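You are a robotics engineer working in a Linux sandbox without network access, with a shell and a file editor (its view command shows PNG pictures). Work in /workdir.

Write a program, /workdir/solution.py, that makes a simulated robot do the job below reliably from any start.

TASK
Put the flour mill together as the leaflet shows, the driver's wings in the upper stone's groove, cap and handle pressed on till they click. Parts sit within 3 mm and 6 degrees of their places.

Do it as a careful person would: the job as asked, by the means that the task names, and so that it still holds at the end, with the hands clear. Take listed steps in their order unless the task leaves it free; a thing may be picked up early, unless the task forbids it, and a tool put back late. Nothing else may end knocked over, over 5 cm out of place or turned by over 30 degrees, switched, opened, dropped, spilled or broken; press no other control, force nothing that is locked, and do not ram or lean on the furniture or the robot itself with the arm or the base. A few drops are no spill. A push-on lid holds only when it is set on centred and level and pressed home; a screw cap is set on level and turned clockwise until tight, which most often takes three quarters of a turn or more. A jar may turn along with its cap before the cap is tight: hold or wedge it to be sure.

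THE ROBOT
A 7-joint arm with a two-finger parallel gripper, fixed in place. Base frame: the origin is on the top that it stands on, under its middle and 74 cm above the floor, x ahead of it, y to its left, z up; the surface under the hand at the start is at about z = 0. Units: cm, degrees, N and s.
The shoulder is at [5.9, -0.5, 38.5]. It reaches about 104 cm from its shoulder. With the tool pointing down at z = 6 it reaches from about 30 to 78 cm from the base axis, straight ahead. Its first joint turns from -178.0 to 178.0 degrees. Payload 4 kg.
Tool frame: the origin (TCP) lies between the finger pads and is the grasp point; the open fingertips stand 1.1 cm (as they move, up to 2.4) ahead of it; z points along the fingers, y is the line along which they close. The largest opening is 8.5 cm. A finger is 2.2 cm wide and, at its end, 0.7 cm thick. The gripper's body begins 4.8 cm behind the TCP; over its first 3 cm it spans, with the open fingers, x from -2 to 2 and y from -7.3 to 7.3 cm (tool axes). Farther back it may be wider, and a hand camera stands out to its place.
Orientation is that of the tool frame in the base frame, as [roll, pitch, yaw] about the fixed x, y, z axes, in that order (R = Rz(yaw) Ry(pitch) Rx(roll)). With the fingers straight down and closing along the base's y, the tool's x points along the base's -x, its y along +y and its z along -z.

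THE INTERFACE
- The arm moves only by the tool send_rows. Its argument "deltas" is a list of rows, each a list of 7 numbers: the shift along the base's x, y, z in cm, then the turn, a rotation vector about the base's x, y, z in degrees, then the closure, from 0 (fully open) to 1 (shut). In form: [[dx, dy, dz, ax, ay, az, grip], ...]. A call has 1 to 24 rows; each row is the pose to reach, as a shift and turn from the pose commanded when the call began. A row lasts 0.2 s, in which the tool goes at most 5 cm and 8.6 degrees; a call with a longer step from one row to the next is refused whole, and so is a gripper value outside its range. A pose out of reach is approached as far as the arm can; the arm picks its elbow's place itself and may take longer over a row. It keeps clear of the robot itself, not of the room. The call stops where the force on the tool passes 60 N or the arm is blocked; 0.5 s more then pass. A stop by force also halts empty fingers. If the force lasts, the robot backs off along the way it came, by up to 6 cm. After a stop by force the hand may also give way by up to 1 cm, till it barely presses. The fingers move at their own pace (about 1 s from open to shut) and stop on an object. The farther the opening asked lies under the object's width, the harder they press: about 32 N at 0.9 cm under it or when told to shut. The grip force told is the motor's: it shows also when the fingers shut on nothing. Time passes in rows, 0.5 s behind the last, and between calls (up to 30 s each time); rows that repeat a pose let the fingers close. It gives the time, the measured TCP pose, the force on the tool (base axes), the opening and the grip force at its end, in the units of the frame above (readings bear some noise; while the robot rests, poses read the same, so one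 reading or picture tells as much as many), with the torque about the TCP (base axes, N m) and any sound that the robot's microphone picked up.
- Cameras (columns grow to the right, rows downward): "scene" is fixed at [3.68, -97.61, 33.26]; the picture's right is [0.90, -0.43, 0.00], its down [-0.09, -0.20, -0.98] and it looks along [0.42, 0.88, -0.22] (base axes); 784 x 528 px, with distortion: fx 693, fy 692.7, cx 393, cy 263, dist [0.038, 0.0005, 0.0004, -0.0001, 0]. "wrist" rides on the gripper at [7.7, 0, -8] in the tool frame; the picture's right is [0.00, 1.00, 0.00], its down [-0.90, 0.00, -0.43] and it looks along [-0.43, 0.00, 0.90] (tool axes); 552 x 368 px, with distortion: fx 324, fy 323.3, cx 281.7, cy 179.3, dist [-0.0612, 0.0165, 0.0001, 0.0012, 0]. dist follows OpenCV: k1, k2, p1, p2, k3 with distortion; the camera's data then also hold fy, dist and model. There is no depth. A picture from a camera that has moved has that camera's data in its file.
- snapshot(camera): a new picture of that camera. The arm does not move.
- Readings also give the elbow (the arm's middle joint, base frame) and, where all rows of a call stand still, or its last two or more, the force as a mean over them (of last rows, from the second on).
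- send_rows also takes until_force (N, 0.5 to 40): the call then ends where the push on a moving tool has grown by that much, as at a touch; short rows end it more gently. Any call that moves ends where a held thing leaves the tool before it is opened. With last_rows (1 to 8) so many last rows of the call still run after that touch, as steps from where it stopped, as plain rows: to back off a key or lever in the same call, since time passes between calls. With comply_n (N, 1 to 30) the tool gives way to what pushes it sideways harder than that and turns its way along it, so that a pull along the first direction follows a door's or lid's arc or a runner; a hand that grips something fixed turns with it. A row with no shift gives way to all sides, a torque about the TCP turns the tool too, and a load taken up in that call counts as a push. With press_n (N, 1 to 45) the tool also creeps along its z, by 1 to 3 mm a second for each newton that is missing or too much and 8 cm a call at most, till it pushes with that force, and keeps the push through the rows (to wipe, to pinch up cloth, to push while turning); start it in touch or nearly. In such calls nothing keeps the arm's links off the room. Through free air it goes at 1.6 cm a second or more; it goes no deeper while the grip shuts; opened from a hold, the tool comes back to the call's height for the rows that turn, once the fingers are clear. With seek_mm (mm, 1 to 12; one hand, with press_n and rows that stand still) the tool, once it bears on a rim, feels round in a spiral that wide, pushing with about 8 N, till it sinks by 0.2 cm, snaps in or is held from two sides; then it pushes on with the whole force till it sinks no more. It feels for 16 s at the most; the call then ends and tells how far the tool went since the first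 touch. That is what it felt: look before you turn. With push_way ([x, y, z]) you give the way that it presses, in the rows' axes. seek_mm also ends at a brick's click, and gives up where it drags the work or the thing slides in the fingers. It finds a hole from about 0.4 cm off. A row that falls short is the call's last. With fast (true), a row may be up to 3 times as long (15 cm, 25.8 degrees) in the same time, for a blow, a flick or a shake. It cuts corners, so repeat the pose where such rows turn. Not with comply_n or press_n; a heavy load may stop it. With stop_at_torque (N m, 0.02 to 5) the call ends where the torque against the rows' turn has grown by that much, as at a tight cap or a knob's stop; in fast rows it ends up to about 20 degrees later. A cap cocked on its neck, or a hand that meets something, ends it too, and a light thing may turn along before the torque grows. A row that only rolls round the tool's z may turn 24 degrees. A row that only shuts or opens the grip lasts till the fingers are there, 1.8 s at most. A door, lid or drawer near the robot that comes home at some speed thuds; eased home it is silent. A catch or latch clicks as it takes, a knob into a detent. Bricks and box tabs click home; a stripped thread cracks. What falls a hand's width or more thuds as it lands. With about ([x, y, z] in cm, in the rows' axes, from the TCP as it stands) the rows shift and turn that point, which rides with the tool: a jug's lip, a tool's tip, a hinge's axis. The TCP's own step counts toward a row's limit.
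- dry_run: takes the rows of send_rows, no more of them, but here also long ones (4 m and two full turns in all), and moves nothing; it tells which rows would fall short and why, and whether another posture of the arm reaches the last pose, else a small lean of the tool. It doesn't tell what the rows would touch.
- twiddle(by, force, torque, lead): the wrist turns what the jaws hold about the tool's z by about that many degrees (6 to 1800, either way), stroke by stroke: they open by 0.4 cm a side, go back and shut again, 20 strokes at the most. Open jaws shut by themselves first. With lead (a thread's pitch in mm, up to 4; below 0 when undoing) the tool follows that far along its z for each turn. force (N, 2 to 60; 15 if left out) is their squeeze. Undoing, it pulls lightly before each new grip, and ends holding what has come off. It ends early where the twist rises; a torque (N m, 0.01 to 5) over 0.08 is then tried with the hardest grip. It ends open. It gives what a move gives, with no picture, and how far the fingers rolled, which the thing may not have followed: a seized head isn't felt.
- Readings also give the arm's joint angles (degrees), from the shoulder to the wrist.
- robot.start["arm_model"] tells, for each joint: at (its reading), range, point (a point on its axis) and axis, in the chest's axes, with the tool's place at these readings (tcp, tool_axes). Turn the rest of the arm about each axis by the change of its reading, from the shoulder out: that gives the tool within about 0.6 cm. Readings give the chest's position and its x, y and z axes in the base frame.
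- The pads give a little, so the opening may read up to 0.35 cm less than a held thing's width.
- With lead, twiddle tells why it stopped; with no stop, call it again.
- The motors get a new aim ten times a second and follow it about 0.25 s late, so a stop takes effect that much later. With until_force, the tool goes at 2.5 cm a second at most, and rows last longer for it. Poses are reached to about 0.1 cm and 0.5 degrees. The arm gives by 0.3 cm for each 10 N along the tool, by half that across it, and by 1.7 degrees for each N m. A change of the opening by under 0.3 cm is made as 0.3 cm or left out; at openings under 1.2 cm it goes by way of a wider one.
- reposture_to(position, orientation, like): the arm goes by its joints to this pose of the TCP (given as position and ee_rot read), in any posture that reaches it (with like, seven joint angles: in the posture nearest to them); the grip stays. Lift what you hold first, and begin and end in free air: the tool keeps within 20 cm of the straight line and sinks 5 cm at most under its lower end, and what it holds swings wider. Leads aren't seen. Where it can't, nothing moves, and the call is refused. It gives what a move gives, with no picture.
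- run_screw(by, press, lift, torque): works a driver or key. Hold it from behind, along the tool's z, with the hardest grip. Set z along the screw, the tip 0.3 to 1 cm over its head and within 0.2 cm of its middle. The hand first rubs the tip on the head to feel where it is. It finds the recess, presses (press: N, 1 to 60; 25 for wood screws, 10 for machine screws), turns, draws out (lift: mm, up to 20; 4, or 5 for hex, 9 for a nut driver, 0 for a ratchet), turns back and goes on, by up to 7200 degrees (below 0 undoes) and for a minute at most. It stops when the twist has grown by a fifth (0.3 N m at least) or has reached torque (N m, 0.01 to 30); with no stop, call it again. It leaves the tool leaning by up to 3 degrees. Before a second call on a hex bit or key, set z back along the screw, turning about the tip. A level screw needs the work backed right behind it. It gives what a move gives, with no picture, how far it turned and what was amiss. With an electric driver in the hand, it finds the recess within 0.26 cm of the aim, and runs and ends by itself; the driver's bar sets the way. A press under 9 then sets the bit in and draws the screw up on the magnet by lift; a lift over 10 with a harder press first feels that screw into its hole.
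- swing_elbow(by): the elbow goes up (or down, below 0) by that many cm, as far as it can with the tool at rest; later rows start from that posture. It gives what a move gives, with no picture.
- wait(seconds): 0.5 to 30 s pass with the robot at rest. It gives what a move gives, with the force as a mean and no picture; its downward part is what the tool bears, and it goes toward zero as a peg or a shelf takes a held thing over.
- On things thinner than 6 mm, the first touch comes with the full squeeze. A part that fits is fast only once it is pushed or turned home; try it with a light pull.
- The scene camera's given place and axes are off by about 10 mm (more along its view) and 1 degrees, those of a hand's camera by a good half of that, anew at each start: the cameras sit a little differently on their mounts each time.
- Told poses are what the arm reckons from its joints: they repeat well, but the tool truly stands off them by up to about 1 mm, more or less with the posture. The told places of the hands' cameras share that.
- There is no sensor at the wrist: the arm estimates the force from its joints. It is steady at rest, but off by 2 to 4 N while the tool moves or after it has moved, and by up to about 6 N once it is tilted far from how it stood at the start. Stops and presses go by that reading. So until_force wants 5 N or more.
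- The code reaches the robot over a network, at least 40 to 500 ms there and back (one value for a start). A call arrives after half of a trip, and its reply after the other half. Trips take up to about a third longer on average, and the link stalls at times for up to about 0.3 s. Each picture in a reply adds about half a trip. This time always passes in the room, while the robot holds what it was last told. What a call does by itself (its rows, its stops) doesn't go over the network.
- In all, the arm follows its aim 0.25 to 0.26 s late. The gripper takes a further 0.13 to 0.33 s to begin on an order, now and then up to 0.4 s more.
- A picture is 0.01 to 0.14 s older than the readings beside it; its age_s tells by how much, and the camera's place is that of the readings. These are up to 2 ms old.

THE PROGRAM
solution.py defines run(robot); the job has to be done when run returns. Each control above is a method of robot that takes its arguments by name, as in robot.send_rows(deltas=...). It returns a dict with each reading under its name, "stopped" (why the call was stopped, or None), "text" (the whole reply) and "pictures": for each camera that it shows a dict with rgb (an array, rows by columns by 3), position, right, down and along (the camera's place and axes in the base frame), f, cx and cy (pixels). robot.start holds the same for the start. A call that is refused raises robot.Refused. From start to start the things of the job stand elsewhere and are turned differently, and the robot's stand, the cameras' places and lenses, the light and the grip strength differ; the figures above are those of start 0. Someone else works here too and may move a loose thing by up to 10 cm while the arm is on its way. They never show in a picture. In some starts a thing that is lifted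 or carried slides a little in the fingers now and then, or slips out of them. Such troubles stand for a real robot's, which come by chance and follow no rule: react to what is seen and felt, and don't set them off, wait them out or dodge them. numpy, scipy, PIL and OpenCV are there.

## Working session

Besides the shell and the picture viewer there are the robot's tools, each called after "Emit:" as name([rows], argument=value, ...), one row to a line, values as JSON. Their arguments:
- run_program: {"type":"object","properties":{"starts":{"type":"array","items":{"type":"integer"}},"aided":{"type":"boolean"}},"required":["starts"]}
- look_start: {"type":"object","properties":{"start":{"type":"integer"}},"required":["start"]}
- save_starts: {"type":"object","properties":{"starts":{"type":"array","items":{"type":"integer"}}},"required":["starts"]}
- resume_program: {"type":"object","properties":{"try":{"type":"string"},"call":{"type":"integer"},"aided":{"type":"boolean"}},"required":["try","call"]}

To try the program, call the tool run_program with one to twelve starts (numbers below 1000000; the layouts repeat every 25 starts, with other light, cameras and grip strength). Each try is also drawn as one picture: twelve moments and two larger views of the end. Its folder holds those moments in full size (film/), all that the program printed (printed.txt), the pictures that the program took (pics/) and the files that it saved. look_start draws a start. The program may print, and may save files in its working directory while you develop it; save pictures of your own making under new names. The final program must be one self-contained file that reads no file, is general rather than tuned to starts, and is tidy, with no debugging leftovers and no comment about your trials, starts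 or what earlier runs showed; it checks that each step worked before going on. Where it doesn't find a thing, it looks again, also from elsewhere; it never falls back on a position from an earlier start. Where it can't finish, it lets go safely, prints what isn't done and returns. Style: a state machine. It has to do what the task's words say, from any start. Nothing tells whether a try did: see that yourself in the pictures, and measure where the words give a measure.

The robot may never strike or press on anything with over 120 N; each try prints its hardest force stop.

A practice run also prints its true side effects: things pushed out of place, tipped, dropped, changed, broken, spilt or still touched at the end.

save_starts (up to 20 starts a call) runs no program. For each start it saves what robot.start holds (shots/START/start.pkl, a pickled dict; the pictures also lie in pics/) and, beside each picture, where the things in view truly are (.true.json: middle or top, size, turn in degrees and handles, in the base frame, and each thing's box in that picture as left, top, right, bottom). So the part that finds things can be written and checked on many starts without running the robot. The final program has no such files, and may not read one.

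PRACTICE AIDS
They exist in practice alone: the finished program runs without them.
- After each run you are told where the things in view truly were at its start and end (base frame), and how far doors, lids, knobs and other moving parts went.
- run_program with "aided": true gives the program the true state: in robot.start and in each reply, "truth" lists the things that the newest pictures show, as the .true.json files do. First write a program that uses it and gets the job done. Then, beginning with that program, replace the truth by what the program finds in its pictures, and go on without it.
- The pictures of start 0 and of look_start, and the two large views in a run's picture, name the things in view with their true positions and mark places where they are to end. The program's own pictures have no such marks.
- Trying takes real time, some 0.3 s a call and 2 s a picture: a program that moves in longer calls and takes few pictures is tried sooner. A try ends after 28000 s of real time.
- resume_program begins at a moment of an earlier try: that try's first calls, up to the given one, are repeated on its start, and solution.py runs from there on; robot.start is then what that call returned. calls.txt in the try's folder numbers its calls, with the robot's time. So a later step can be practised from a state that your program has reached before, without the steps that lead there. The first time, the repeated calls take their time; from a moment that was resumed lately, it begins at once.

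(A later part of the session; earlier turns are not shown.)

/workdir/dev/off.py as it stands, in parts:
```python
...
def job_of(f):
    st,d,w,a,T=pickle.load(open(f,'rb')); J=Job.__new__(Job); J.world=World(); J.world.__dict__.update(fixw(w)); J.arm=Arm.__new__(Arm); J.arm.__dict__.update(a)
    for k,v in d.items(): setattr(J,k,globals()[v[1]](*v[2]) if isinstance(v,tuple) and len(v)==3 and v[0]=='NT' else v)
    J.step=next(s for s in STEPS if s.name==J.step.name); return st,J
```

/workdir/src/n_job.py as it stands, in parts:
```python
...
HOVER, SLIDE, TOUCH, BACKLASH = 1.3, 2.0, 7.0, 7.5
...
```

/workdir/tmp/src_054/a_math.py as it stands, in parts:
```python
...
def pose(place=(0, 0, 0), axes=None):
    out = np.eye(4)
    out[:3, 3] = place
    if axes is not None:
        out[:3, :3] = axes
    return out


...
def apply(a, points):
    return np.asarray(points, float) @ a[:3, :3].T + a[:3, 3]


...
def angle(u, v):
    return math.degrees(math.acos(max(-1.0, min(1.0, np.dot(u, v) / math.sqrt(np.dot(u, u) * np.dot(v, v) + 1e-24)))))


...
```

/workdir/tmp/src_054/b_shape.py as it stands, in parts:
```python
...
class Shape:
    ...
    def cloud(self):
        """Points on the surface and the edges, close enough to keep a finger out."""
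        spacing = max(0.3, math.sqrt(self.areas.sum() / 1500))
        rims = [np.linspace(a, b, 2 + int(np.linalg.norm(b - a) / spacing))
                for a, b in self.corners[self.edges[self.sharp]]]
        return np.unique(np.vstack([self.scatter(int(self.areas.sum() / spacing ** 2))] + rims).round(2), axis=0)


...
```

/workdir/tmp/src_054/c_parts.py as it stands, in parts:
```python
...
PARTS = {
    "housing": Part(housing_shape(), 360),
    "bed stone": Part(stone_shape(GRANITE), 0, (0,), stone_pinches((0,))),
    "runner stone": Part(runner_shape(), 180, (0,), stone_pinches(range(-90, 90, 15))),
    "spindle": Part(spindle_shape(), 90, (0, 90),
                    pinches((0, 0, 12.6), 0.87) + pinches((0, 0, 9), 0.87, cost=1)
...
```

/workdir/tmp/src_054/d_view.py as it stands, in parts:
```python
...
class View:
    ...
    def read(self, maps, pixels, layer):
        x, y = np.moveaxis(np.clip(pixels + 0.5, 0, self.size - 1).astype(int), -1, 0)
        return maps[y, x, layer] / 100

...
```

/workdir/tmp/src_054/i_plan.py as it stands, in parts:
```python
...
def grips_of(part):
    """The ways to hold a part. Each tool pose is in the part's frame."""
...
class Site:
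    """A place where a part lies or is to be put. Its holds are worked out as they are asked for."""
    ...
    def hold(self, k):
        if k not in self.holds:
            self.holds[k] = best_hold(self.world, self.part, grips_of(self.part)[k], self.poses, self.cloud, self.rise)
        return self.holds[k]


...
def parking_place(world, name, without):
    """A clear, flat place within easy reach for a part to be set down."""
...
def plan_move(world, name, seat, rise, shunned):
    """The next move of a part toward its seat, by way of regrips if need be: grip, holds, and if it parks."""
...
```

```bash
cd /workdir && cat src/c_parts.py src/f_kin.py src/h_world.py
```

```text
# ----------------------------------------------------------------------------
# The kit. Each part's origin is on its axis, at its foot, as it sits in the mill.
# The mill's frame: origin under the bush, x to the right, the drawer at -y.
# ----------------------------------------------------------------------------

WOOD, OAK, PINE, TIMBER, STEEL, MIRROR, COIL, IRON, SHADE, COPPER, BRASS, GRANITE, SANDSTONE, PAPER = range(14)
PRINT = 0.01

DECK, BUSH_TOP, FRONT, SILL = 6.2, 7.0, -9.5, 0.7
STONE, GROOVE = 2.2, 0.6
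SPINDLE_LENGTH, SHOULDER = 15.6, 14.35
PIN_AT, PIN_TOP = 8.2, 2.9
BOARD = 1.0


def bush_shape():
    return lathe([(0.75, DECK), (1.7, DECK), (1.7, 6.58), (1.4, BUSH_TOP), (0.75, BUSH_TOP)], STEEL)


def housing_shape():
    return (box(both(17), (FRONT, 7), (SILL, DECK), OAK) + box(both(17), (FRONT, 7), (0, SILL), SHADE) + bush_shape()
            + box(both(2.8), (-5.2, -4.2), (DECK, DECK + PRINT), SHADE)
            + box(both(5.65), (FRONT - PRINT, FRONT), (SILL, 4.25), SHADE))


def stone_shape(stuff):
    return lathe([(1.8, 0), (5, 0), (5, STONE), (1.8, STONE)], stuff, 48)


def runner_shape():
    stone = stone_shape(SANDSTONE)
    for ring in stone.corners.reshape(4, 48, 3):
        wall = math.asin(0.45 / ring[0, 0])
        half = np.r_[-0.98 * wall, 0.98 * wall, np.linspace(wall, math.pi - wall, 22)]
        ring[:, :2] = ring[0, 0] * np.c_[np.r_[np.cos(half), -np.cos(half)], np.r_[np.sin(half), -np.sin(half)]]
        ring[[0, 1, 24, 25], 2] = min(ring[0, 2], STONE - GROOVE)
    stone.stuff.reshape(4, 48)[2, [47, 0, 1, 23, 24, 25]] = SHADE
    stone.marks &= (stone.stuff[stone.sides] != SHADE).any(1)
    return stone.moved(np.eye(4))


def spindle_shape():
    return (lathe([(0, 0), (0.3, 0), (0.47, 0.3), (0.47, 5.6), (0, 5.6)], MIRROR, 16)
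            + box(both(0.87), both(0.87), (5.6, SHOULDER), MIRROR)
            + lathe([(0, SHOULDER), (0.35, SHOULDER), (0.35, 15.37), (0.22, SPINDLE_LENGTH), (0, SPINDLE_LENGTH)],
                    STEEL, 16))


def driver_shape():
    return (disc(1.18, 0, 2.4, IRON) + box(both(7.2), both(0.79), (0.2, 0.8), IRON)
            + box(both(0.93), both(0.93), (2.4, 2.4 + PRINT), MIRROR))


def hopper_shape():
    return lathe([(4.9, 0), (5.1, 0), (5.1, 0.6), (5.85, 0.6), (5.85, 0.8), (2.5, 0.81), (5, 3.3), (5, 4.6),
                  (4.7, 4.6), (4.7, 3.32), (1.98, 0.78), (1.98, 0.6), (4.9, 0.6)], COPPER, 40)


def bar_shape():
    foot = box((5.33, 5.7), both(1.75), (0, 0.7), IRON)
    return (box(both(11.4), both(2.2), (0.7, 1.7), IRON) + disc(0.71, 1.7, 1.7 + PRINT, MIRROR)
            + foot + foot.moved(turn(z=180)))


def crank_shape():
    pin = lathe([(0, 0.8), (0.39, 0.8), (0.39, 2.6), (0.26, PIN_TOP), (0, PIN_TOP)], STEEL, 16)
    return (disc(1.17, 0, 1.58, STEEL) + box((0.6, 9.2), both(1.55), (0, 0.8), STEEL) + pin.moved(shift(PIN_AT))
            + box(both(0.93), both(0.93), (1.58, 1.58 + PRINT), MIRROR))


def drawer_shape():
    walls = sweep([(1, -1), (1, 1), (-1, 1), (-1, -1)],
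                  [(0, 0), (1, 0), (1, 3.17), (0.5, 3.17), (0.5, 0.4), (0, 0.4)], WOOD)
    side, inner = np.sign(walls.corners[:, :2]), np.abs(walls.corners[:, :1]) < 1
    walls.corners[:, :2] = side * (np.array([2.8, 3.9]) - inner * np.where(side < 0, [0.38, PRINT], 0.38))
    knob = lathe([(0, 0.56), (0.48, 0.56), (0.48, 1.3), (0.88, 1.3), (0.88, 2.1), (0.7, 2.3), (0, 2.3)], IRON, 20)
    return (walls.moved(shift(y=3.9)) + box(both(6.6), (-0.56, 0), (0, 3.68), WOOD)
            + knob.moved(shift(z=2) @ turn(x=90)))


def push_on_shape(profile, stuff):
    """A rounded body with a bore in its foot."""
    return (lathe([(0, 0), *profile, (0, profile[-1][1])], stuff, plain=range(2, len(profile) + 1))
            + disc(0.5, -PRINT, 0, SHADE))


def cap_shape():
    return push_on_shape([(1.09, 0), (1.09, 1.35), (0.99, 1.66), (0.57, 2)], BRASS)


def handle_shape():
    return push_on_shape([(1, 0), (1.1, 2.12), (1.3, 3.4), (1.2, 4.2), (0.74, 4.6)], WOOD)


def leaflet_shape():
    sheet = box(both(42), (0, 0.3), (0, 30.2), PAPER).moved(shift(0, -9.4, 0.4) @ turn(x=-30))
    return sheet + box(both(42), both(19.3), (0, 0.3), PAPER)


# A place for the pads, which close along the frame's y. The hand may tilt about that line, and its fingertips
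# pass the frame's origin by one of the depths; the shallower, the less safe, and so the dearer.
DEPTHS = ((2.0, 0.0), (1.6, 0.2), (1.25, 0.6), (0.95, 1.2), (0.65, 2.0), (0.35, 3.2))
Pinch = namedtuple("Pinch", "frame width cost tilts depths", defaults=(0.0, range(-180, 180, 10), DEPTHS))


def pinches(centre, width, abouts=(0,), cost=0.0):
    """Level pinches through a centre, turned about the part's axis."""
    return [Pinch(turn(z=about) @ pose(centre), width, cost + abs(about) / 100) for about in abouts]


def end_to_end(length):
    return [Pinch(shift(z=length / 2) @ turn(x=90), length, 2.5, (0,), ((0.8, 0.0), (0.45, 1.0)))]


def corner_pinches(centre, width, half, flats):
    """Slanted pinches of a thing that lies flat, half high, with a corner of each pad just over the table."""
    return [Pinch(pose(centre), width, 3.5, (flat + slant,), ((depth, 0.0),))
            for flat, slant in product(flats, (-50, -40, -30, -20, 0, 20, 30, 40, 50))
            for depth in [(half - 0.13 - 1.1 * abs(math.sin(math.radians(slant)))) / math.cos(math.radians(slant))]]


def stone_pinches(abouts):
    """One finger goes into the stone's eye: straight, or for a far reach with a corner first, away from the groove."""
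    found, depths = pinches((0, 3.21, 1.8), 3.58, abouts), ((1.5, 1.5), (1.2, 2.2), (0.9, 3.5))
    for tilt, (depth, cost), about, sign in product(range(25, 61, 5), depths, abouts, (1, -1)):
        sin, cos = math.sin(math.radians(tilt)), math.cos(math.radians(tilt))
        chord = depth * sin / cos + min(2.2 * cos, depth * cos / sin)
        if chord < 3.0 and abs(about) <= 60:
            wall = math.sqrt(1.8 ** 2 - chord ** 2 / 4)
            tip = shift(sign * (depth * sin / cos - chord / 2 + 1.1 * cos), (5 + wall) / 2, STONE - depth + 1.1 * sin)
            found.append(Pinch(turn(z=about) @ tip, 5 - wall, cost, (-sign * tilt,), ((0.0, 0.0),)))
    return found


class Part:
    """A thing's shape, the turn after which it looks the same (0: round), the rolls at which it can lie,
    the places to hold it by, and the rolls from which it tips back onto its foot."""

    def __init__(self, shape, period, rolls=(0,), pinches=(), leans=()):
        self.shape, self.period, self.pinches = shape, period, pinches
        self.turns = [turn(z=yaw) for yaw in range(0, 360, period or 15)]
        self.rests, self.leans = [self.lying(roll) for roll in rolls], [self.lying(roll) for roll in leans]
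        self.sprawl = max((apply(rest, shape.scatter(200)) for rest in self.rests), key=lambda p: np.var(p[:, :2]))

    def lying(self, roll):
        rolled = turn(*np.atleast_1d(roll)) @ pose(-self.shape.middle)
        return shift(z=-apply(rolled, self.shape.corners)[:, 2].min()) @ rolled


ASKEW, UPRIGHT, ENDWISE = range(-45, 46, 15), turn(x=90), turn(z=90)
PARTS = {
    "housing": Part(housing_shape(), 360),
    "bed stone": Part(stone_shape(GRANITE), 0, (0,), stone_pinches((0,))),
    "runner stone": Part(runner_shape(), 180, (0,), stone_pinches(range(-90, 90, 15))),
    "spindle": Part(spindle_shape(), 90, (0, 90),
                    pinches((0, 0, 12.6), 0.87) + pinches((0, 0, 9), 0.87, cost=1)
                    + corner_pinches((0, 0, 11), 0.87, 0.45, (90, -90))),
    "driver": Part(driver_shape(), 180, (0, 90, 180),
                   pinches((0, 0, 2.1), 2.36, ASKEW)
                   + [Pinch(shift(0, y, 1.2) @ UPRIGHT, 2.4, 2.0) for y in (-0.5, 0.5)]
                   + [Pinch(shift(z=0.5) @ ENDWISE, 7.2, 2.0), Pinch(shift(z=1.7) @ ENDWISE, 2.36, 2.0)]),
    "spring": Part(lathe([(0.82, 0), (1, 0), (1, 3.17), (0.82, 3.17)], COIL, 24), 0, (0, 90),
                   pinches((0, 0, 2.7), 2.06) + pinches((0, 0, 0.5), 2.06, cost=0.5) + end_to_end(3.17)),
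    "hoop": Part(lathe([(5.2, 0.2), (5.4, 0), (5.85, 0), (5.85, 5.4), (5.4, 5.4), (5.2, 5.2)], WOOD, 48), 0, (0, 90),
                 pinches((0, 5.47, 5.2), 0.74) + [Pinch(shift(0, 5.3, 2.7) @ UPRIGHT, 5.4, 2.0)]),
    "hopper": Part(hopper_shape(), 0, (0, 103, 180),
                   pinches((0, 4.78, 4.35), 0.44) + [Pinch(shift(0, 4.9, 2.3) @ UPRIGHT, 4.6, 2.0)]),
    "bar": Part(bar_shape(), 180, (0, (0, 90), 90, 180),
                [Pinch(shift(x, 0, 1.5), 2.2, x / 2) for x in (0, 2.5, 3.7)]
                + corner_pinches((1, 0, 1.2), 2.2, 0.5, (180,))
                + [Pinch(shift(2, y, 1.2) @ UPRIGHT, 1.0, 2.0) for y in (-0.6, 0.6)]),
    "crank": Part(crank_shape(), 360, (0, 90, -90, 140, -140),
                  pinches((0, 0, 1.2), 2.34, ASKEW) + pinches((2.9, 0, 0.7), 1.55, cost=1.5)
                  + [Pinch(shift(3.3, 0, 0.4) @ UPRIGHT, 0.8, 0.5), Pinch(shift(PIN_AT, 0, 1.9) @ ENDWISE, 0.78, 2.0),
                     Pinch(shift(z=1.3) @ ENDWISE, 2.34, 2.0)]
                  + [Pinch(shift(0, y, 0.79) @ UPRIGHT, 1.58, 1.5) for y in (-0.8, 0.8)], (48, -48)),
    "cap": Part(cap_shape(), 0, (0, 90, 180),
                pinches((0, 0, 1.4), 2.18) + pinches((0, 0, 0.5), 2.18, cost=0.5) + end_to_end(2.0)),
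    "handle": Part(handle_shape(), 0, (0, 85, 180),
                   pinches((0, 0, 3.7), 2.6) + pinches((0, 0, 1.2), 2.15, cost=1) + end_to_end(4.6)),
    "drawer": Part(drawer_shape(), 360, (0, (0, 90), (0, -90), -90, 180),
                   [Pinch(shift(0, 1.45, 2.2) @ ENDWISE, 5.6), Pinch(shift(0, 5.5, 1.6) @ ENDWISE, 5.6, 1.0),
                    Pinch(shift(0, 7.61, 2.9), 0.38, 2.0), Pinch(shift(0, 6.9, 1.58) @ UPRIGHT, 3.17, 2.0),
                    Pinch(shift(0, -0.28, 1.84) @ ENDWISE, 6.6, 2.5)]
                   + [Pinch(shift(x, 4, 2.9) @ ENDWISE, 0.38, 2.0) for x in (-2.61, 2.61)]),
    "board": Part(box(both(28), both(30), (0, BOARD), PINE), 180),
    "leaflet": Part(leaflet_shape(), 360),
}

# A board carries a socket, in which the spindle stands, and a peg.
SOCKET_AT = shift(6, 11, BOARD)
SOCKET = lathe([(0.6, 0), (1.3, 0), (1.3, 2.8), (0.6, 2.8)], MIRROR, 24)
PEG = disc(0.45, 0, 1.5, MIRROR).moved(shift(-2, -7))
ROBOT_STAND = (box(both(24), (-12, 22.5), (0, 10), IRON) + disc(4, 10, 80, IRON).moved(shift(-3, 17.5))
               + disc(7, 10, 45, IRON).moved(shift(2)))


# ----------------------------------------------------------------------------
# The arm's reach and the hand's bulk
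# ----------------------------------------------------------------------------

SHOULDER_AT = np.array([6.0, 0.0, 38.48])
UPPER_ARM, FOREARM, WRIST_TO_TCP = 42.08, 31.44, 30.95
FARTHEST, NEAREST = 73.0, 25.2
FULL_OPENING = 8.52
DOWN = np.diag([1.0, -1.0, -1.0, 1.0])
JOINT_AXES = np.array([Z, Y, -Z, Y, -Z, Y, -Z])
LINKS = (0, 0, UPPER_ARM, 0, FOREARM, 0, WRIST_TO_TCP)


def spin_of(tool):
    """How far the tool is turned about its own axis from where its camera is on the far side."""
    return wrap(heading((tool[0, 0] - tool[1, 1], tool[1, 0] + tool[0, 1])) - heading(tool[:3, 3] - SHOULDER_AT))


def joints_for(tool):
    """The joint angles with the elbow up, or None out of reach."""
    wrist = tool[:3, 3] - WRIST_TO_TCP * tool[:3, 2] - SHOULDER_AT
    span = math.sqrt(wrist @ wrist)
    if not NEAREST - 0.3 < span < FARTHEST + 0.2:
        return None
    elbow = math.acos((span ** 2 - UPPER_ARM ** 2 - FOREARM ** 2) / (2 * UPPER_ARM * FOREARM))
    lean = (math.atan2(math.hypot(wrist[0], wrist[1]), wrist[2])
            - math.atan2(FOREARM * math.sin(elbow), UPPER_ARM + FOREARM * math.cos(elbow)))
    base, spin = heading(wrist), spin_of(tool)
    m = (turn(y=-math.degrees(lean + elbow)) @ turn(z=-base) @ tool)[:3, :3] * (-1, -1, 1)
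    return np.array([base, math.degrees(lean), 0.0, math.degrees(elbow), -heading(m[:, 2]),
                     angle(m[:, 2], Z), spin + wrap(-heading((-m[2, 0], m[2, 1])) - spin)])


def elbow_for(tool):
    q = joints_for(tool)
    return SHOULDER_AT if q is None else SHOULDER_AT + apply(turn(z=q[0]) @ turn(y=q[1]), Z * UPPER_ARM)


def link_ends(joints):
    frames = [pose(SHOULDER_AT)]
    for axis, length, by in zip(JOINT_AXES, LINKS, joints):
        frames.append(frames[-1] @ turn(*axis * by) @ shift(z=length))
    return np.array(frames[1:])


def elbow_path(joints, poses):
    """Where the elbow goes while the arm follows the poses with the least turning of its joints."""
    frames = link_ends(joints)
    for aim in poses:
        for _ in range(2):
            axes = np.einsum("nij,nj->ni", frames[:, :3, :3], JOINT_AXES)
            rates = np.c_[np.radians(np.cross(axes, frames[-1, :3, 3] - frames[:, :3, 3])), axes].T
            joints = joints + np.linalg.pinv(rates, 1e-3) @ change(frames[-1] @ turn(z=180), aim)
            frames = link_ends(joints)
        yield frames[3, :3, 3]


def passable(tool):
    q = joints_for(tool)
    return q is not None and abs(q[0]) < 88 and abs(q[4]) < 125 and 5 < q[5] < 118


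def strain(tool):
    """How near the pose is to the arm's limits: 0 at ease, infinite beyond them."""
    q = joints_for(tool)
    if q is None or abs(q[0]) > 82 or abs(q[4]) > 115 or not 10 < q[5] < 114 or abs(q[6]) > 168:
        return math.inf
    over = ((abs(q[0]) - 60) / 20, (28 - q[3]) / 15, (q[3] - 135) / 10, (abs(q[4]) - 70) / 40, (26 - q[5]) / 9,
            (q[5] - 102) / 12, (abs(q[6]) - 125) / 35)
    return sum(max(v, 0) ** 2 for v in over)


def stance(tool):
    """A pose as its bearing, radius and height, the tool's tilt about the radial and side axes, and its spin."""
    arm = tool[:3, 3] - SHOULDER_AT
    tilt = swing(-Z, apply(turn(z=-heading(arm)), tool[:3, 2]))
    return np.r_[heading(arm), math.hypot(*arm[:2]), tool[2, 3], rotvec(tilt)[:2], spin_of(tool)]


def from_stance(s):
    return shift(*SHOULDER_AT[:2]) @ turn(z=s[0]) @ shift(s[1], 0, s[2]) @ turn(s[3], s[4]) @ turn(z=s[5]) @ DOWN


def within_reach(tool):
    """The pose, leant about the TCP just as far as the wrist needs to get there."""
    arm = tool[:3, 3] - SHOULDER_AT
    span = np.linalg.norm(arm - WRIST_TO_TCP * tool[:3, 2])
    allowed = min(max(span, NEAREST), FARTHEST)
    if allowed == span:
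        return tool
    far = np.linalg.norm(arm)
    wanted = math.acos(np.clip((far ** 2 + WRIST_TO_TCP ** 2 - allowed ** 2) / (2 * far * WRIST_TO_TCP), -1, 1))
    by = unit(np.cross(tool[:3, 2], arm)) * (angle(tool[:3, 2], arm) - math.degrees(wanted))
    return nudged(tool, np.r_[0, 0, 0, by])


def fingertip(opening):
    """How far the fingertips stand ahead of the TCP."""
    return math.sqrt(5.715 ** 2 - (0.5 * opening - 0.6) ** 2) - 3.29


@lru_cache(256)
def finger_boxes(opening):
    """The moving part of the hand, as (low, high) corners in the tool's frame."""
    inner, tip = opening / 2, fingertip(opening)
    one = np.array([[(-1.1, inner, tip - 1.3), (1.1, inner + 0.75, tip)],
                    [(-1.1, inner, tip - 3.75), (1.1, inner + 1.3, tip - 1.3)],
                    [(-1.9, inner, tip - 5.5), (1.9, inner + 3.1, tip - 3.75)],
                    [(-1.95, inner * 0.6, -6.5), (1.95, min(inner + 2.6, 5.5), max(tip - 5.5, -4.8))],
                    [(-1.25, inner, -5.9), (1.25, min(inner + 4.2, 7.4), max(tip - 5.5, -4.8))]])
    other = one.copy()
    other[:, :, 1] = -one[:, ::-1, 1]
    return np.r_[one, other]


BODY_BOXES = np.array([[(-1.15, -3.8, -7.0), (1.15, 3.8, -4.85)],
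                       [(-1.25, -7.4, -9.5), (1.25, 7.4, -5.85)],
                       [(-2.0, -4.5, -9.5), (2.0, 4.5, -6.2)],
                       [(-3.8, -4.3, -26.0), (3.8, 4.3, -7.0)],
                       [(3.5, -1.7, -12.0), (10.2, 1.7, -6.0)],
                       [(-5.9, -2.2, -11.5), (-3.0, 2.2, -6.0)],
                       [(3.0, -5.0, -17.0), (8.6, 5.0, -10.8)],
                       [(-5.5, -6.0, -36.5), (5.5, 6.0, -22.0)]])
BOX_CORNERS = np.array([(i, j, k) for i in (0, 1) for j in (0, 1) for k in (0, 1)])


def corners_of(boxes):
    return np.where(BOX_CORNERS, boxes[:, None, 1], boxes[:, None, 0]).reshape(-1, 3)


def cloud_gap(frame, boxes, cloud, most=3.0):
    """How near boxes that ride with a frame come to a cloud of points; below zero where they take one in."""
    local = (cloud - frame[:3, 3]) @ frame[:3, :3]
    for axis in (2, 0, 1):
        along = local[:, axis]
        local = local[(along > boxes[:, 0, axis].min() - most) & (along < boxes[:, 1, axis].max() + most)]
    x, y, z = (np.maximum(boxes[:, 0, axis, None] - along, along - boxes[:, 1, axis, None])
               for axis, along in enumerate(local.T))
    inside = np.maximum(np.maximum(x, y), z).min(initial=most)
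    if inside <= 0:
        return inside
    return math.sqrt((np.maximum(x, 0) ** 2 + np.maximum(y, 0) ** 2 + np.maximum(z, 0) ** 2).min(initial=most ** 2))


def hand_shape(opening):
    boxes = finger_boxes(opening)
    parts = [box(*b.T, IRON) for b in boxes[[0, 1, 2, 5, 6, 7]] + np.array([[-0.06], [0.06]])]
    return sum(parts[1:], parts[0])


# ----------------------------------------------------------------------------
# What is known to be where, and how much room that leaves the hand
# ----------------------------------------------------------------------------

class World:
    def __init__(self):
        self.shapes = {name: part.shape for name, part in PARTS.items()}
        self.shapes.update(stand=ROBOT_STAND, socket=SOCKET, peg=PEG)
        self.at = {"stand": np.eye(4)}
        self.boards = []
        self.keep_out = np.zeros((0, 3))
        self.table = np.zeros(PLAN.shape[:2])
        self.unseen_below = 27.0
        self.pile = DECK
        self.wall = (X, math.inf)

    def things(self, *without):
        return [(self.shapes[name], at) for name, at in self.at.items() if name not in without]

    def cloud(self, *without):
        return np.vstack([apply(at, shape.cloud) for shape, at in self.things(*without)] + [self.keep_out])

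    def floor(self, points, margin=0.0):
        """The height of the table or board under each point."""
        height = np.zeros(len(points))
        for board in self.boards:
            local = (points[:, :2] - board[:2, 3]) @ board[:2, :2]
            height[(np.abs(local) < np.array([14, 15]) + margin).all(1)] = BOARD
        return height

    def ledge(self, points, margin=0.0):
        """The height of the floor, or of the mill, on which a loose thing would lie at each point."""
        height = self.floor(points, margin)
        if "housing" in self.at:
            local = (points[:, :2] - self.at["housing"][:2, 3]) @ self.at["housing"][:2, :2]
            height[(np.abs(local + (0, 1.25)) < np.array([8.5, 8.25]) + margin).all(1)] = DECK
            height[np.linalg.norm(local, axis=1) < 5 + margin] = self.pile
        return height

    def ground_of(self, name):
        """The heights on which a thing may lie, as a function like ledge."""
        return self.ledge if self.shapes[name].radius < 10 else lambda points, margin: np.zeros(len(points))

    def height_over_floor(self, points):
        return (points[:, 2] - np.maximum(self.floor(points, 0.4), self.unseen_below)).min()

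    def to_wall(self, points):
        facing, wall = self.wall
        return wall - np.max(points @ facing)

    def free_plan(self, *without):
        """For each square of the plan, how far it is from the things."""
        free = np.ones(PLAN.shape[:2], np.uint8)
        for shape, at in self.things(*without):
            squares = np.round(apply(at, shape.corners)[:, 1::-1] - PLAN[0, 0, ::-1]).astype(np.int32)
            cv2.fillConvexPoly(free, cv2.convexHull(squares), 0)
        return cv2.distanceTransform(free, cv2.DIST_L2, 3)

    def gap(self, frame, boxes, cloud):
        """How near boxes that ride with a frame come to the floor or to a cloud of points."""
        corners = apply(frame, corners_of(boxes))
        return min(cloud_gap(frame, boxes, cloud), self.height_over_floor(corners), self.to_wall(corners))

    def room(self, tool, opening, cloud, held=None):
        """The least gap that the hand, and a thing held at a pose in the tool's frame, leave."""
        gaps = [self.gap(tool, finger_boxes(opening), cloud), self.gap(tool, BODY_BOXES, cloud) - 0.2,
                self.to_wall(elbow_for(tool)) - 14.0]
        if held:
            shape, in_hand = held
            gaps.append(self.gap(tool @ in_hand, shape.bounds, cloud))
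        return min(gaps)
```

```bash
cd /workdir && ls -d runs/*start15 runs/*start115 runs/*start40 runs/*start65 runs/*start90 runs/*start140 2>/dev/null; for d in runs/*start15 runs/*start115 runs/*start40; do echo $d $(ls $d | grep -c ^ck); done; cat src/k_eyes.py; cat dev/lib.py; tail -30 runs/056_start165/calls.txt | cut -c1-200
```

```text
runs/033_start15
runs/048_start90
runs/050_start115
runs/033_start15 108
runs/050_start115 113
runs/*start40 0


# ----------------------------------------------------------------------------
# Moving about and looking
# ----------------------------------------------------------------------------

PLAINEST_FIRST = ("hopper", "bed stone", "runner stone", "bar", "driver", "cap", "drawer", "hoop", "crank", "spring",
                  "handle")


class Setback(Exception):
    """A step did not go as planned."""


class Scout:
    """Takes the hand from place to place, and keeps the world up to date with what its camera sees."""

    def __init__(self, robot):
        self.arm = Arm(robot)
        self.world = World()
        self.mount = self.arm.told_mount
        self.table = np.zeros(4)
        self.held = None
        self.in_hand = None
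        self.passed_over = ()

    def load(self):
        return (PARTS[self.held].shape, self.in_hand) if self.held else None

    def way_to(self, goal):
        """The legs of a clear way to a pose, or None. A load stays low for as long as it can."""
        here, there = self.arm.stance(), stance(goal)
        bulk = round(self.arm.opening, 1), self.world.cloud(self.held), self.load()
        first = low_start(self.world, here, there, *bulk) if self.held else []
        rest = first and route(self.world, first[-1][1], there, *bulk)
        return first + rest if rest else route(self.world, here, there, *bulk)

    def elbow_strays(self, poses):
        """Whether the elbow would drift far from its place on top, or toward the wall, on the way through the poses."""
        to_wall = self.world.to_wall
        return any(np.linalg.norm(elbow - top) > 14 or to_wall(elbow) < min(16, to_wall(top) - 6)
                   for elbow, top in zip(elbow_path(self.arm.joints, poses), map(elbow_for, poses)))

    def travel(self, goal, pace):
        """Follows a clear way to a pose, with halts to bring the elbow back. False if something stopped it."""
        legs, to_wall = self.way_to(goal), self.world.to_wall
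        if legs is None:
            raise Setback("no clear way")
        dbg("go", stance(goal), "over", legs[0][1][2], len(legs))  #dbg
        for a, b, bulge in legs:
            left = 1.0 if np.abs(b - a).max() > 0.02 else 0.0
            while left > 0.001:
                piece = left / math.ceil(left * abs(b[5] - a[5]) / 70 + 1e-6)
                while piece > 0.07 and self.elbow_strays(leg(a, b, bulge, pace, 1 - left, piece)):
                    piece *= 0.7
                if not self.arm.follow(leg(a, b, bulge, pace, 1 - left, piece)):
                    return False
                left -= piece
                self.arm.lift_elbow(to_wall(self.arm.elbow) < min(20, to_wall(elbow_for(self.arm.aim)) - 3))
        return True

    def untangle(self):
        """Sets the arm's posture right, high over the table and with the wrist nearly straight."""
        arm = self.arm
        dbg("!! untangle", arm.joints)  #dbg
        arm.move_by(Z * max(37 - arm.aim[2, 3], 0), 3.0, until_force=20)
        bearing, *_, spin = arm.stance()
        neutral = from_stance([np.clip(bearing, -35, 35), 50, 37, 0, -33, np.clip(spin, -120, 120)])
        with suppress(Setback, arm.robot.Refused):
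            self.travel(neutral, 3.0)
            if arm.tool[2, 3] > 32:
                arm.reposture(neutral)

    def go(self, goal, pace=4.5):
        """Goes through free air to a pose."""
        if self.arm.stuck or self.arm.tangled() and not self.held:
            self.untangle()
        if not self.travel(goal, pace):
            raise Setback("stopped on the way: " + self.arm.stopped)

    def snap(self):
        view = View(self.arm.picture(), self.arm.tool, self.mount, self.table)
        view.hand = (hand_shape(self.arm.opening), self.arm.tool)
        view.screens = [view.hand]
        return view

    def screened(self, views, *without):
        for view in views:
            view.screens = [view.hand] + self.world.things(self.held, *without)
            if self.held and self.held not in without:
                view.screens.append((PARTS[self.held].shape, view.tool @ self.in_hand))
        return views

    def look(self, target, distance, slant, count, name=None, eyes=()):
        """Pictures of a place from several sides; if a part is named, with little in front of it."""
        views, eyes, cloud = [], list(eyes), self.world.cloud()
        specks = apply(self.world.at[name], self.world.shapes[name].specks) if name else np.array([target])
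        for _ in range(count):
            choices = []
            for cost, tool in viewpoints(self.mount, np.asarray(target), distance, slant, eyes, self.arm.stance()[5]):
                if len(choices) == 25:
                    break
                if self.world.room(tool, FULL_OPENING, cloud) > 2.0:
                    eye, covered = (tool @ self.mount)[:3, 3], np.zeros(len(specks), bool)
                    for shape, at in self.world.things(name):
                        covered |= hidden(shape, apply(inverse(at), eye), apply(inverse(at), specks))
                    choices.append((cost + 5 * covered.mean(), tool))
            choices.sort(key=lambda choice: choice[0])
            goal = next((tool for _, tool in choices[:6] if self.way_to(tool)), None)
            if goal is None:
                return views + (self.look(target, distance + 6, slant, count - len(views), name, eyes)
                                if distance < 70 else [])
            self.go(goal)
            views.append(self.snap())
            eyes.append(views[-1].eye)
        return views

    def seek(self, name, views, region=True, propped=False):
        """Searches the views for a thing, in a region of the plan. Gives its likeness and pose."""
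        part, world = PARTS[name], self.world
        shape, floor = part.shape, world.ground_of(name)
        free = world.free_plan(name, "peg", *self.passed_over) > 1.0
        if name == "board":
            free &= world.floor(SQUARES).reshape(free.shape) == 0
        amount = plan_map(shape.stuff[0], floor(SQUARES, 0.0) + part.sprawl[:, 2].max() / 2, self.screened(views, name))
        allowed = (free | propped) & (world.table > 2) & region
        spots, reach = likely_spots(part, amount, free, allowed, 4), max(3.0, 0.45 * shape.radius)
        if name == "housing":
            spots += likely_spots(Part(bush_shape(), 0), plan_map(STEEL, BUSH_TOP, views), free, allowed, 4)
        hints = self.spindle_hints(views, allowed) if name == "spindle" else []
        score, at = search(part, spots, views, floor, reach, propped, hints)
        if score < FOUND and shape.radius > 10:
            everywhere = SQUARES[(SQUARES % int(1.4 * reach) == 0).all(1) & allowed.ravel()]
            score, at = max((score, at), search(part, everywhere, views, floor, reach), key=score_of)
        dbg("seek", name, score, err(name, at))  #dbg
        return score, at

    def spindle_hints(self, views, allowed):
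        """Likely poses of the spindle, which may stand in its socket or have come to lean at any slant."""
        def is_allowed(points):
            return sample(allowed.astype(np.float32), points[:, None, 1::-1] - PLAN[0, 0, ::-1])[:, 0] > 0.5

        socket, ends = self.world.at.get("socket"), stretches(views)
        hints = [socket @ turn(z=yaw) for yaw in (0, 30, 60) if socket is not None and is_allowed(socket[None, :3, 3])]
        if len(ends):
            known = np.vstack([apply(at, shape.cloud) for shape, at in self.world.things("spindle")])
            strange = is_allowed(ends.mean(1)) & (KDTree(known).query(ends)[0].max(1) > 1.0)
            hints += rod_poses(PARTS["spindle"].shape, ends[strange], views)
        return hints

    def survey(self, aside):
        """Looks round, turned aside by some degrees; learns how the camera sits, and notes where things are."""
        world = self.world = World()
        self.arm.open_to(FULL_OPENING)
        self.arm.move_by(Z * max(38 - self.arm.tool[2, 3], 0), 4)
        views = []
        for bearing, radius, out in ((45, 42, -10), (35, 54, -28), (0, 54, -28), (-35, 54, -28), (-45, 42, -10),
                                     (0, 40, -5)):
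            self.go(from_stance([bearing + aside, radius, 47, 0, out, 0]))
            views.append(self.snap())
        self.table = table_colour(views)
        for view in views:
            view.table = self.table
        world.table = table_top(views)
        region = True
        for name in ("housing", "leaflet"):
            score, at = self.seek(name, views, region)
            if score < FOUND - 0.08:
                raise Setback(f"the {name} is not to be seen")
            world.at[name], region = at, np.linalg.norm(PLAN - at[:2, 3], axis=2) < 45
        world.unseen_below = 17.5
        views += self.calibrate(views)
        self.find_boards(views)
        for board in world.boards:
            eyes = []
            for x, y in ((-7, -7), (7, -7), (7, 7), (-7, 7)):
                views += self.look(apply(board, (x, y, BOARD)), 40, 18, 1, eyes=eyes[-1:])
                eyes.append(views[-1].eye)
        world.table = table_top(self.screened(views))
        facing = world.at["housing"][:3, 0]
        world.wall = facing, (SQUARES[world.table.ravel() > 0] @ facing[:2]).max()
        dbg("wall", world.wall[1] - world.at["housing"][:3, 3] @ facing)  #dbg
        world.at["leaflet"] = settle(PARTS["leaflet"].shape, world.at["leaflet"], self.screened(views, "leaflet"), 1.5)
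        dbg("leaflet", err("leaflet", world.at["leaflet"]))  #dbg
        self.find_boards(views)
        self.find_socket(views)
        for name in 2 * PLAINEST_FIRST:
            if name not in world.at:
                score, at = self.seek(name, views)
                if score > FOUND:
                    world.at[name] = at
        world.unseen_below = 0.0

    def calibrate(self, older):
        """Learns the camera's true place on the hand from close views of the housing, from all round."""
        world, part = self.world, PARTS["housing"]
        views, centre = [], apply(world.at["housing"], (0, -1.25, DECK))
        for distance, slant in ((30, 5), (25, 30), (23, 20), (28, 35), (22, 15), (25, 30), (34, 25)):
            views += self.look(centre, distance, slant, 1, eyes=[view.eye for view in views])
        _, rough = search(part, [centre[:2]], self.screened(views, "housing"), world.floor, 2.5)
        fits = []
        for yaw in range(0, 360, 90):  # it is nearly square, and only a true camera tells its sides apart
            at = on_table(rough) @ shift(y=-1.25) @ turn(z=yaw) @ shift(y=1.25)
            mount, (at,) = calibrate([(part.shape, at)], views, self.mount, np.geomspace(10, 1, 20))
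            fits.append((likeness(part.shape, at, views)[0], mount, at))
        score, mount, world.at["housing"] = max(fits, key=score_of)
        if score < FOUND:
            raise Setback("the housing does not match its pictures")
        self.mount = mount
        for view in older + views:
            view.mounted(self.mount)
        dbg("mount", change(self.arm.told_mount, self.mount), likeness(part.shape, world.at["housing"], views), err("housing", world.at["housing"]))  #dbg
        return views

    def find_boards(self, views):
        self.world.boards = []
        for _ in range(2):
            score, at = self.seek("board", views)
            if score > FOUND - 0.08:
                self.world.boards.append(settle(PARTS["board"].shape, at, views, 0.5))

    def find_socket(self, views):
        """Finds the corner of a board at which the spindle stands in its socket."""
        shape, moves, guesses = PARTS["spindle"].shape + SOCKET + PEG, lattice(2.4, 0.3), []
        for board, yaw in product(self.world.boards, (0, 90, 180, 270)):
            at = board @ turn(z=yaw) @ SOCKET_AT
            near = clearest(self.screened(views), shape, at, 5)
            scores = likeness(shape, at, near, moves, 0.2)
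            guesses.append((scores.max(), pose(moves[scores.argmax()]) @ at))
        score, at = max(guesses, key=score_of, default=(0, None))
        dbg("socket", np.array([g[0] for g in guesses]), err("spindle", at))  #dbg
        if score > 0.25:
            self.world.at.update(socket=at, peg=at, spindle=at)

    def measure(self, name):
        """Looks closely at a loose part where it is thought to be. Gives how well it matches there."""
        part, world = PARTS[name], self.world
        centre = apply(world.at[name], part.shape.middle)
        if name == "spindle" and world.at[name][2, 2] > 0.9:
            views = self.screened(self.look(centre + 3 * Z, 22, 45, 3, name), name)
            at = max((fit(part.shape, world.at[name] @ turn(z=yaw), views, leeway((0.15, 0.15, 0.1), (2, 2, 20)),
                          about=np.zeros(3))[0] for yaw in (0, 22, 45, 67)),
                     key=lambda at: likeness(part.shape, at, views)[0])
            score = likeness(part.shape, at, views)[0]
        else:
            views = self.screened(self.look(centre, 16 + 1.2 * part.shape.radius, 28, 3, name), name)
            floor = world.ground_of(name)
            score, at = search(part, [centre[:2]], views, floor, 2.0, name != "housing", [world.at[name]])
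            if at is not None:
                score, at = polish(part.shape, at, views, floor)
                at = laid_flat(part, at, floor) if name == "spindle" else at
        dbg("measure", name, score, err(name, at)); show(f"measure {name}", views, part.shape, at)  #dbg
        if score > FOUND:
            world.at[name] = at
        return score

    def find(self, name):
        """Looks for a part that is not where it was thought to be: round about there, then all over the table."""
        world = self.world
        last, best = world.at.pop(name, None), (FOUND, None)
        grid = SQUARES[(SQUARES % 28 == 0).all(1) & (world.table.ravel() > 0)]
        grid = grid[np.abs(np.linalg.norm(grid - SHOULDER_AT[:2], axis=1) - 60) < 42]
        rounds = [(sorted(grid, key=heading), 1, world.table > -1)]
        if last is not None:
            rounds.insert(0, ([last[:2, 3]], 3, np.linalg.norm(PLAN - last[:2, 3], axis=2) < 20))
            world.keep_out = apply(last, PARTS[name].shape.cloud)
        for places, count, region in rounds:
            views = [view for x, y in places for view in self.look((x, y, 2.0), 38, 20, count)]
            for _ in range(3):
                score, at = self.seek(name, views, region, name != "housing")
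                if score < FOUND - 0.1:
                    break
                world.at[name] = at
                best = max(best, (self.measure(name), world.at.pop(name)), key=score_of)
                if best[0] > SURE - 0.04:
                    break
                region = region & (np.linalg.norm(PLAN - apply(at, PARTS[name].shape.middle)[:2], axis=2) > 4)
            if best[0] > SURE - 0.04:
                break
        if best[1] is not None:
            world.at[name], world.keep_out = best[1], world.keep_out[:0]
        return best[1] is not None
import glob,pickle,os,sys,json,time
for _f in sorted(glob.glob('/workdir/src/[a-m]_*.py')): exec(compile(open(_f).read(),_f,'exec'))
exec(open('/workdir/dev/rec.py').read()); VERBOSE=True
from mont import grid,lab,z as zoom
NOM=pose([7.68,0.01,-8.1],turn(y=-25.5)[:3,:3]@np.array([[0,-1,0],[1,0,0],[0,0,1.]]))
def tool_of(r): return pose(r['position'],Rotation.from_euler('xyz',r['ee_rot'],degrees=True).as_matrix())
def campose(c): return pose(c['position'],np.c_[c['right'],c['down'],c['along']])
TN={'housing':'flour mill housing','bed stone':'bed stone','runner stone':'runner stone','hoop':'wooden hoop','hopper':'hopper','driver':'winged driver','bar':'bearing bar','crank':'mill crank','cap':'spindle cap','handle':'crank handle','spring':'short spring','spindle':'spindle','drawer':'flour drawer','leaflet':'flour mill leaflet','board1':'hopper board','board2':'millstone board'}
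SURVEY=[0,1,2,3,4,6,7,8,9,11]
def load(run):
    out=[];T={}
    for f in sorted(glob.glob(f'/workdir/runs/{run}/s0*.pkl')):
        d=pickle.load(open(f,'rb')); d['file']=os.path.basename(f)[:-4]; out.append(d)
        for t in d.get('truth') or []: T[t['name']]=t
    return out,T
SHAPES={k:p.shape for k,p in PARTS.items()}
HAND=hand_shape(8.52)
def mkviews(D,mount):
    vs=[]
    for d in D:
        c=d['pictures']['wrist']; v=View(c,campose(c)@inverse(NOM),mount,None); v.hand=(hand_shape(d['grip_width']),v.tool); v.screens=[v.hand]; v.tag=d['tag']; v.name=d['file']; vs.append(v)
    t=table_colour(vs[:3])
    for v in vs: v.table=t
    return vs
865 2283.5 s send_rows
866 2286.2 s swing_elbow
867 2287.4 s wait
868 2287.7 s snapshot
869 2307.3 s send_rows
870 2308.6 s wait
871 2308.8 s snapshot
872 2312.3 s send_rows
873 2315.7 s send_rows
874 2319.1 s send_rows
875 2320.3 s wait
876 2320.5 s snapshot
877 2324.3 s send_rows
878 2326.1 s swing_elbow
879 2327.4 s wait
880 2327.6 s snapshot
881 2334.5 s send_rows
882 2337.4 s send_rows
883 2338.7 s wait
884 2338.9 s snapshot
885 2342.4 s send_rows
886 2345.8 s send_rows
887 2347.0 s wait
888 2347.2 s snapshot
889 2350.8 s send_rows
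890 2354.2 s send_rows
891 2357.7 s swing_elbow
892 2359.0 s wait
893 2359.2 s snapshot
894 2377.6 s send_rowsls: cannot access 'runs/*start40': No such file or directory
```

```bash
cd /workdir && cat > dev/t81.py <<'EOF'
exec(open('dev/off.py').read()); exec(open('src/n_job.py').read()); VERBOSE=False
run='050_start115'
for f in sorted(glob.glob(f'runs/{run}/ck*')):
    st,J=job_of(f)
    if J.step.name=='cap' and st=='plan': break
W=J.world; print(f,W.wall,[b[:3,3] for b in W.boards]); 
for n in ('cap','handle'): print(n,apply(W.at[n],PARTS[n].shape.middle),W.at[n][:3,2])
EOF
python dev/t81.py; grep -n -A12 "== plan cap" runs/050_start115/log.txt | cut -c1-220 | head -60; ls runs/056_start165/pics | wc -l; cat runs/056_start165/pics/957_wrist.json | head -50 | tr -d '\n '
```

```text
runs/050_start115/ck0944.pkl (array([ 0.67,  0.74, -0.  ]), np.float64(88.04264024864767)) [array([71.2 ,  7.32, -0.09]), array([ 34.68, -30.35,  -0.12])]
cap [ 50.42 -10.56  19.3 ] [-0.  0.  1.]
handle [55.99 -4.47 19.91] [ 0.01 -0.01  1.  ]
1025:== plan cap
1026-  [time] 02:09:31 cpu 319 sim 1769 send_rows 1194 wait 108 snapshot 94 swing_elbow 31
1027-plan 3.2 [1.93 0.   0.7 ] 3.32 [  2.14  83.45   3.02 -13.   -23.9  -47.55] 4.18 0.84 [ 5.81 56.29  4.02 19.9  -2.02 84.19] 4.18 True
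1028-== pick cap
1029-  [time] 02:10:17 cpu 342 sim 1769 send_rows 1194 wait 108 snapshot 94 swing_elbow 31
1030-go [  1.78  82.92   7.96 -12.85 -23.98 -47.19] over 7.96 1
1031-  [616]  20x[1.38,0.83,0.58,20.32,12.79,-62.48,0.0] p=[87.53,1.67,7.41] F=[1.8,-0.4,-0.4] w=8.51 q=[10,75,30,47,-45,39,45]  
1032-  [617] swing_elbow by=2.13 p=[87.55,1.66,7.43] F=[1.1,-1.3,0.5] w=8.51 q=[8,74,22,47,-35,37,41]  
1033-  [618]  20x[1.38,0.86,0.58,17.63,-3.84,-64.42,0.0] p=[88.85,2.45,7.92] F=[0.1,0.1,-0.3] w=8.51 q=[18,82,48,33,-38,50,-44]  
1034-  [619] swing_elbow by=3.28 p=[88.88,2.5,8.0] F=[0.3,-1.8,-0.5] w=8.51 q=[10,79,13,32,4,47,-58]  
1035-  [620]  3x[0.0,0.0,0.0,0.0,0.0,0.0,0.51] p=[88.87,2.5,7.95] F=[0.3,-1.9,-0.5] w=4.22 q=[10,79,13,32,4,47,-58]  ['mean force: [0.32,-1.88,-0.49]']
1036-  [621] wait seconds=0.5 p=[88.87,2.5,7.95] F=[0.3,-1.8,-0.5] w=4.22 q=[10,79,13,32,4,47,-58]  ['mean force: [0.29,-1.86,-0.48]']
1037-  [622] snap
--
1089:== plan cap
1090-  [time] 02:11:53 cpu 346 sim 1888 send_rows 1262 wait 115 snapshot 100 swing_elbow 41
1091-plan 3.2 [-1.93  0.    2.1 ] 0.54 [  7.15  56.55   4.13 -16.4    4.33 -95.98] 4.18 4.77 [ -15.52   44.77   20.34   62.47  -31.54 -116.77] 4.18 False
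1092-== pick cap
1093-  [time] 02:11:57 cpu 350 sim 1888 send_rows 1262 wait 115 snapshot 100 swing_elbow 41
1094-go [  7.12  56.77   9.13 -16.4    4.32 -95.95] over 9.13 1
1095-  [654]  8x[1.96,-0.79,0.45,-4.51,21.08,7.12,0.0] p=[62.26,7.02,9.13] F=[-0.4,1.4,-2.7] w=8.51 q=[19,60,8,73,11,55,-111]  
1096-  [655]  3x[0.0,0.0,0.0,0.0,0.0,0.0,0.51] p=[62.26,7.03,9.16] F=[-0.5,1.4,-2.7] w=4.22 q=[19,59,8,73,11,55,-111]  ['mean force: [-0.5,1.42,-2.71]']
1097-  [656] wait seconds=0.5 p=[62.26,7.03,9.16] F=[-0.5,1.5,-2.7] w=4.22 q=[19,59,8,73,11,55,-111]  ['mean force: [-0.47,1.47,-2.72]']
1098-  [657] snap
1099-before pick [0.57] [-0.03  0.02 -0.01  0.03  0.   -0.13]
1100-  [658]  3x[-0.09,0.02,-2.01,0.08,0.08,-0.16,0.51] until_force=12 p=[62.17,7.04,7.14] F=[-1.1,0.1,-2.1] w=4.22 q=[20,61,8,73,11,53,-111]  
1101-  [659]  11x[-0.13,-0.0,-3.0,0.0,0.0,0.0,0.51] until_force=9 p=[62.12,7.04,4.09] F=[0.0,-0.1,-1.0] w=4.22 q=[19,64,7,73,12,50,-113]  
362
{"position":[79.52,5.86,14.71],"right":[0.8149,0.2154,0.5382],"down":[0.0819,-0.9619,0.2609],"along":[0.5739,-0.1686,-0.8015],"f":324.0,"cx":281.7,"cy":179.3,"fy":323.3,"dist":[-0.0612,0.0165,0.0001,0.0012,0],"model":"radial","age_s":0.043}
```

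```bash
cd /workdir && cat > dev/t81.py <<'EOF'
exec(open('dev/off.py').read()); exec(open('src/n_job.py').read()); VERBOSE=False
run='050_start115'
for f in sorted(glob.glob(f'runs/{run}/ck*')):
    st,J=job_of(f)
    if J.step.name=='cap' and st in('plan','pick'): break
W=J.world; print(f,W.wall,[b[:3,3] for b in W.boards]); 
for n in ('cap','handle'): print(n,apply(W.at[n],PARTS[n].shape.middle),W.at[n][:3,2])
step=J.step; goal=W.at['housing']@step.seat
def tryit(tag):
    t=time.time(); m=plan_move(W,'cap',goal,step.entry+HOVER,[]); print(tag,None if m is None else (round(m[0].cost,1),round(m[1].cost,1),round(m[2].cost,1),m[3]),parking_place(W,'cap',['cap'])[:3,3],round(time.time()-t),flush=True)
tryit('as is')
at0=W.at['cap'].copy()
for d in [(0,0,-0.1),(0,0,-0.2),(0,0,0.1),(-0.1,0.1,0),(-0.2,0.2,0),(0.2,0,0)]:
    W.at['cap']=pose(d)@at0; tryit(d)
W.at['cap']=at0
part=PARTS['cap']; s=Site(W,part,at0,W.cloud('cap'))
print([(k,g.cost,g.centre.round(1),round(angle(g.tool[:3,2],Z)),round(s.hold(k).cost,1)) for k,g in enumerate(grips_of(part)) if s.hold(k).cost<99][::6])
EOF
python dev/t81.py
```

```text
runs/050_start115/ck0615.pkl (array([ 0.67,  0.74, -0.  ]), np.float64(88.04264024864767)) [array([71.2 ,  7.32, -0.09]), array([ 34.68, -30.35,  -0.12])]
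cap [89.95  2.99  1.15] [ 0.71 -0.7   0.1 ]
handle [85.3  -2.36  1.06] [0.95 0.3  0.08]
as is (3.2, np.float64(3.3), np.float64(0.8), True) [62.  6.  1.] 20
(0, 0, -0.1) None [62.  6.  1.] 19
(0, 0, -0.2) None [62.  6.  1.] 19
(0, 0, 0.1) (3.2, np.float64(2.2), np.float64(0.8), True) [62.  6.  1.] 19
(-0.1, 0.1, 0) (3.2, np.float64(3.3), np.float64(0.8), True) [62.  6.  1.] 20
(-0.2, 0.2, 0) (3.2, np.float64(3.3), np.float64(0.8), True) [62.  6.  1.] 20
(0.2, 0, 0) (3.2, np.float64(3.4), np.float64(0.8), True) [62.  6.  1.] 20
[(89, 3.2, array([0. , 0. , 1.4]), 70, np.float64(3.3))]
```

```bash
cd /workdir && nproc; for d in runs/*; do n=$(ls $d | grep -c '^ck'); [ $n -gt 60 ] && echo -n "${d#runs/}:$n "; done; echo; grep -l "plan_move" dev/*.py
```

```text
2
018_start5:72 018_start7:88 028_start0:100 028_start1:70 028_start10:100 028_start2:104 028_start5:93 029_start1:74 029_start11:107 029_start4:109 029_start9:125 031_start0:92 031_start1:165 031_start11:96 031_start12:109 031_start2:99 031_start3:99 031_start4:119 031_start5:92 031_start6:97 031_start7:71 031_start8:110 031_start9:99 033_start13:76 033_start14:96 033_start15:108 033_start17:105 033_start18:93 033_start20:101 033_start21:92 033_start22:92 033_start23:92 036_start1:107 036_start13:100 036_start16:96 036_start18:69 036_start24:114 036_start32:105 036_start39:109 036_start44:102 036_start48:92 036_start50:105 036_start58:102 044_start28:94 044_start29:110 044_start31:81 044_start33:96 044_start34:98 044_start36:114 044_start37:95 044_start43:99 044_start46:94 044_start47:109 044_start57:96 044_start69:96 048_start75:90 048_start76:102 048_start77:99 048_start80:90 048_start85:93 048_start88:99 048_start89:104 048_start90:109 048_start91:106 048_start92:104 048_start95:96 048_start99:104 050_start112:96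 050_start113:98 050_start114:95 050_start115:113 050_start116:98 050_start117:105 050_start118:110 050_start119:102 050_start120:98 050_start121:90 050_start122:110 055_start144:111 055_start151:98 055_start153:101 055_start30:103 
dev/t10.py
dev/t19.py
dev/t29.py
dev/t36.py
dev/t45.py
dev/t48.py
dev/t81.py
```

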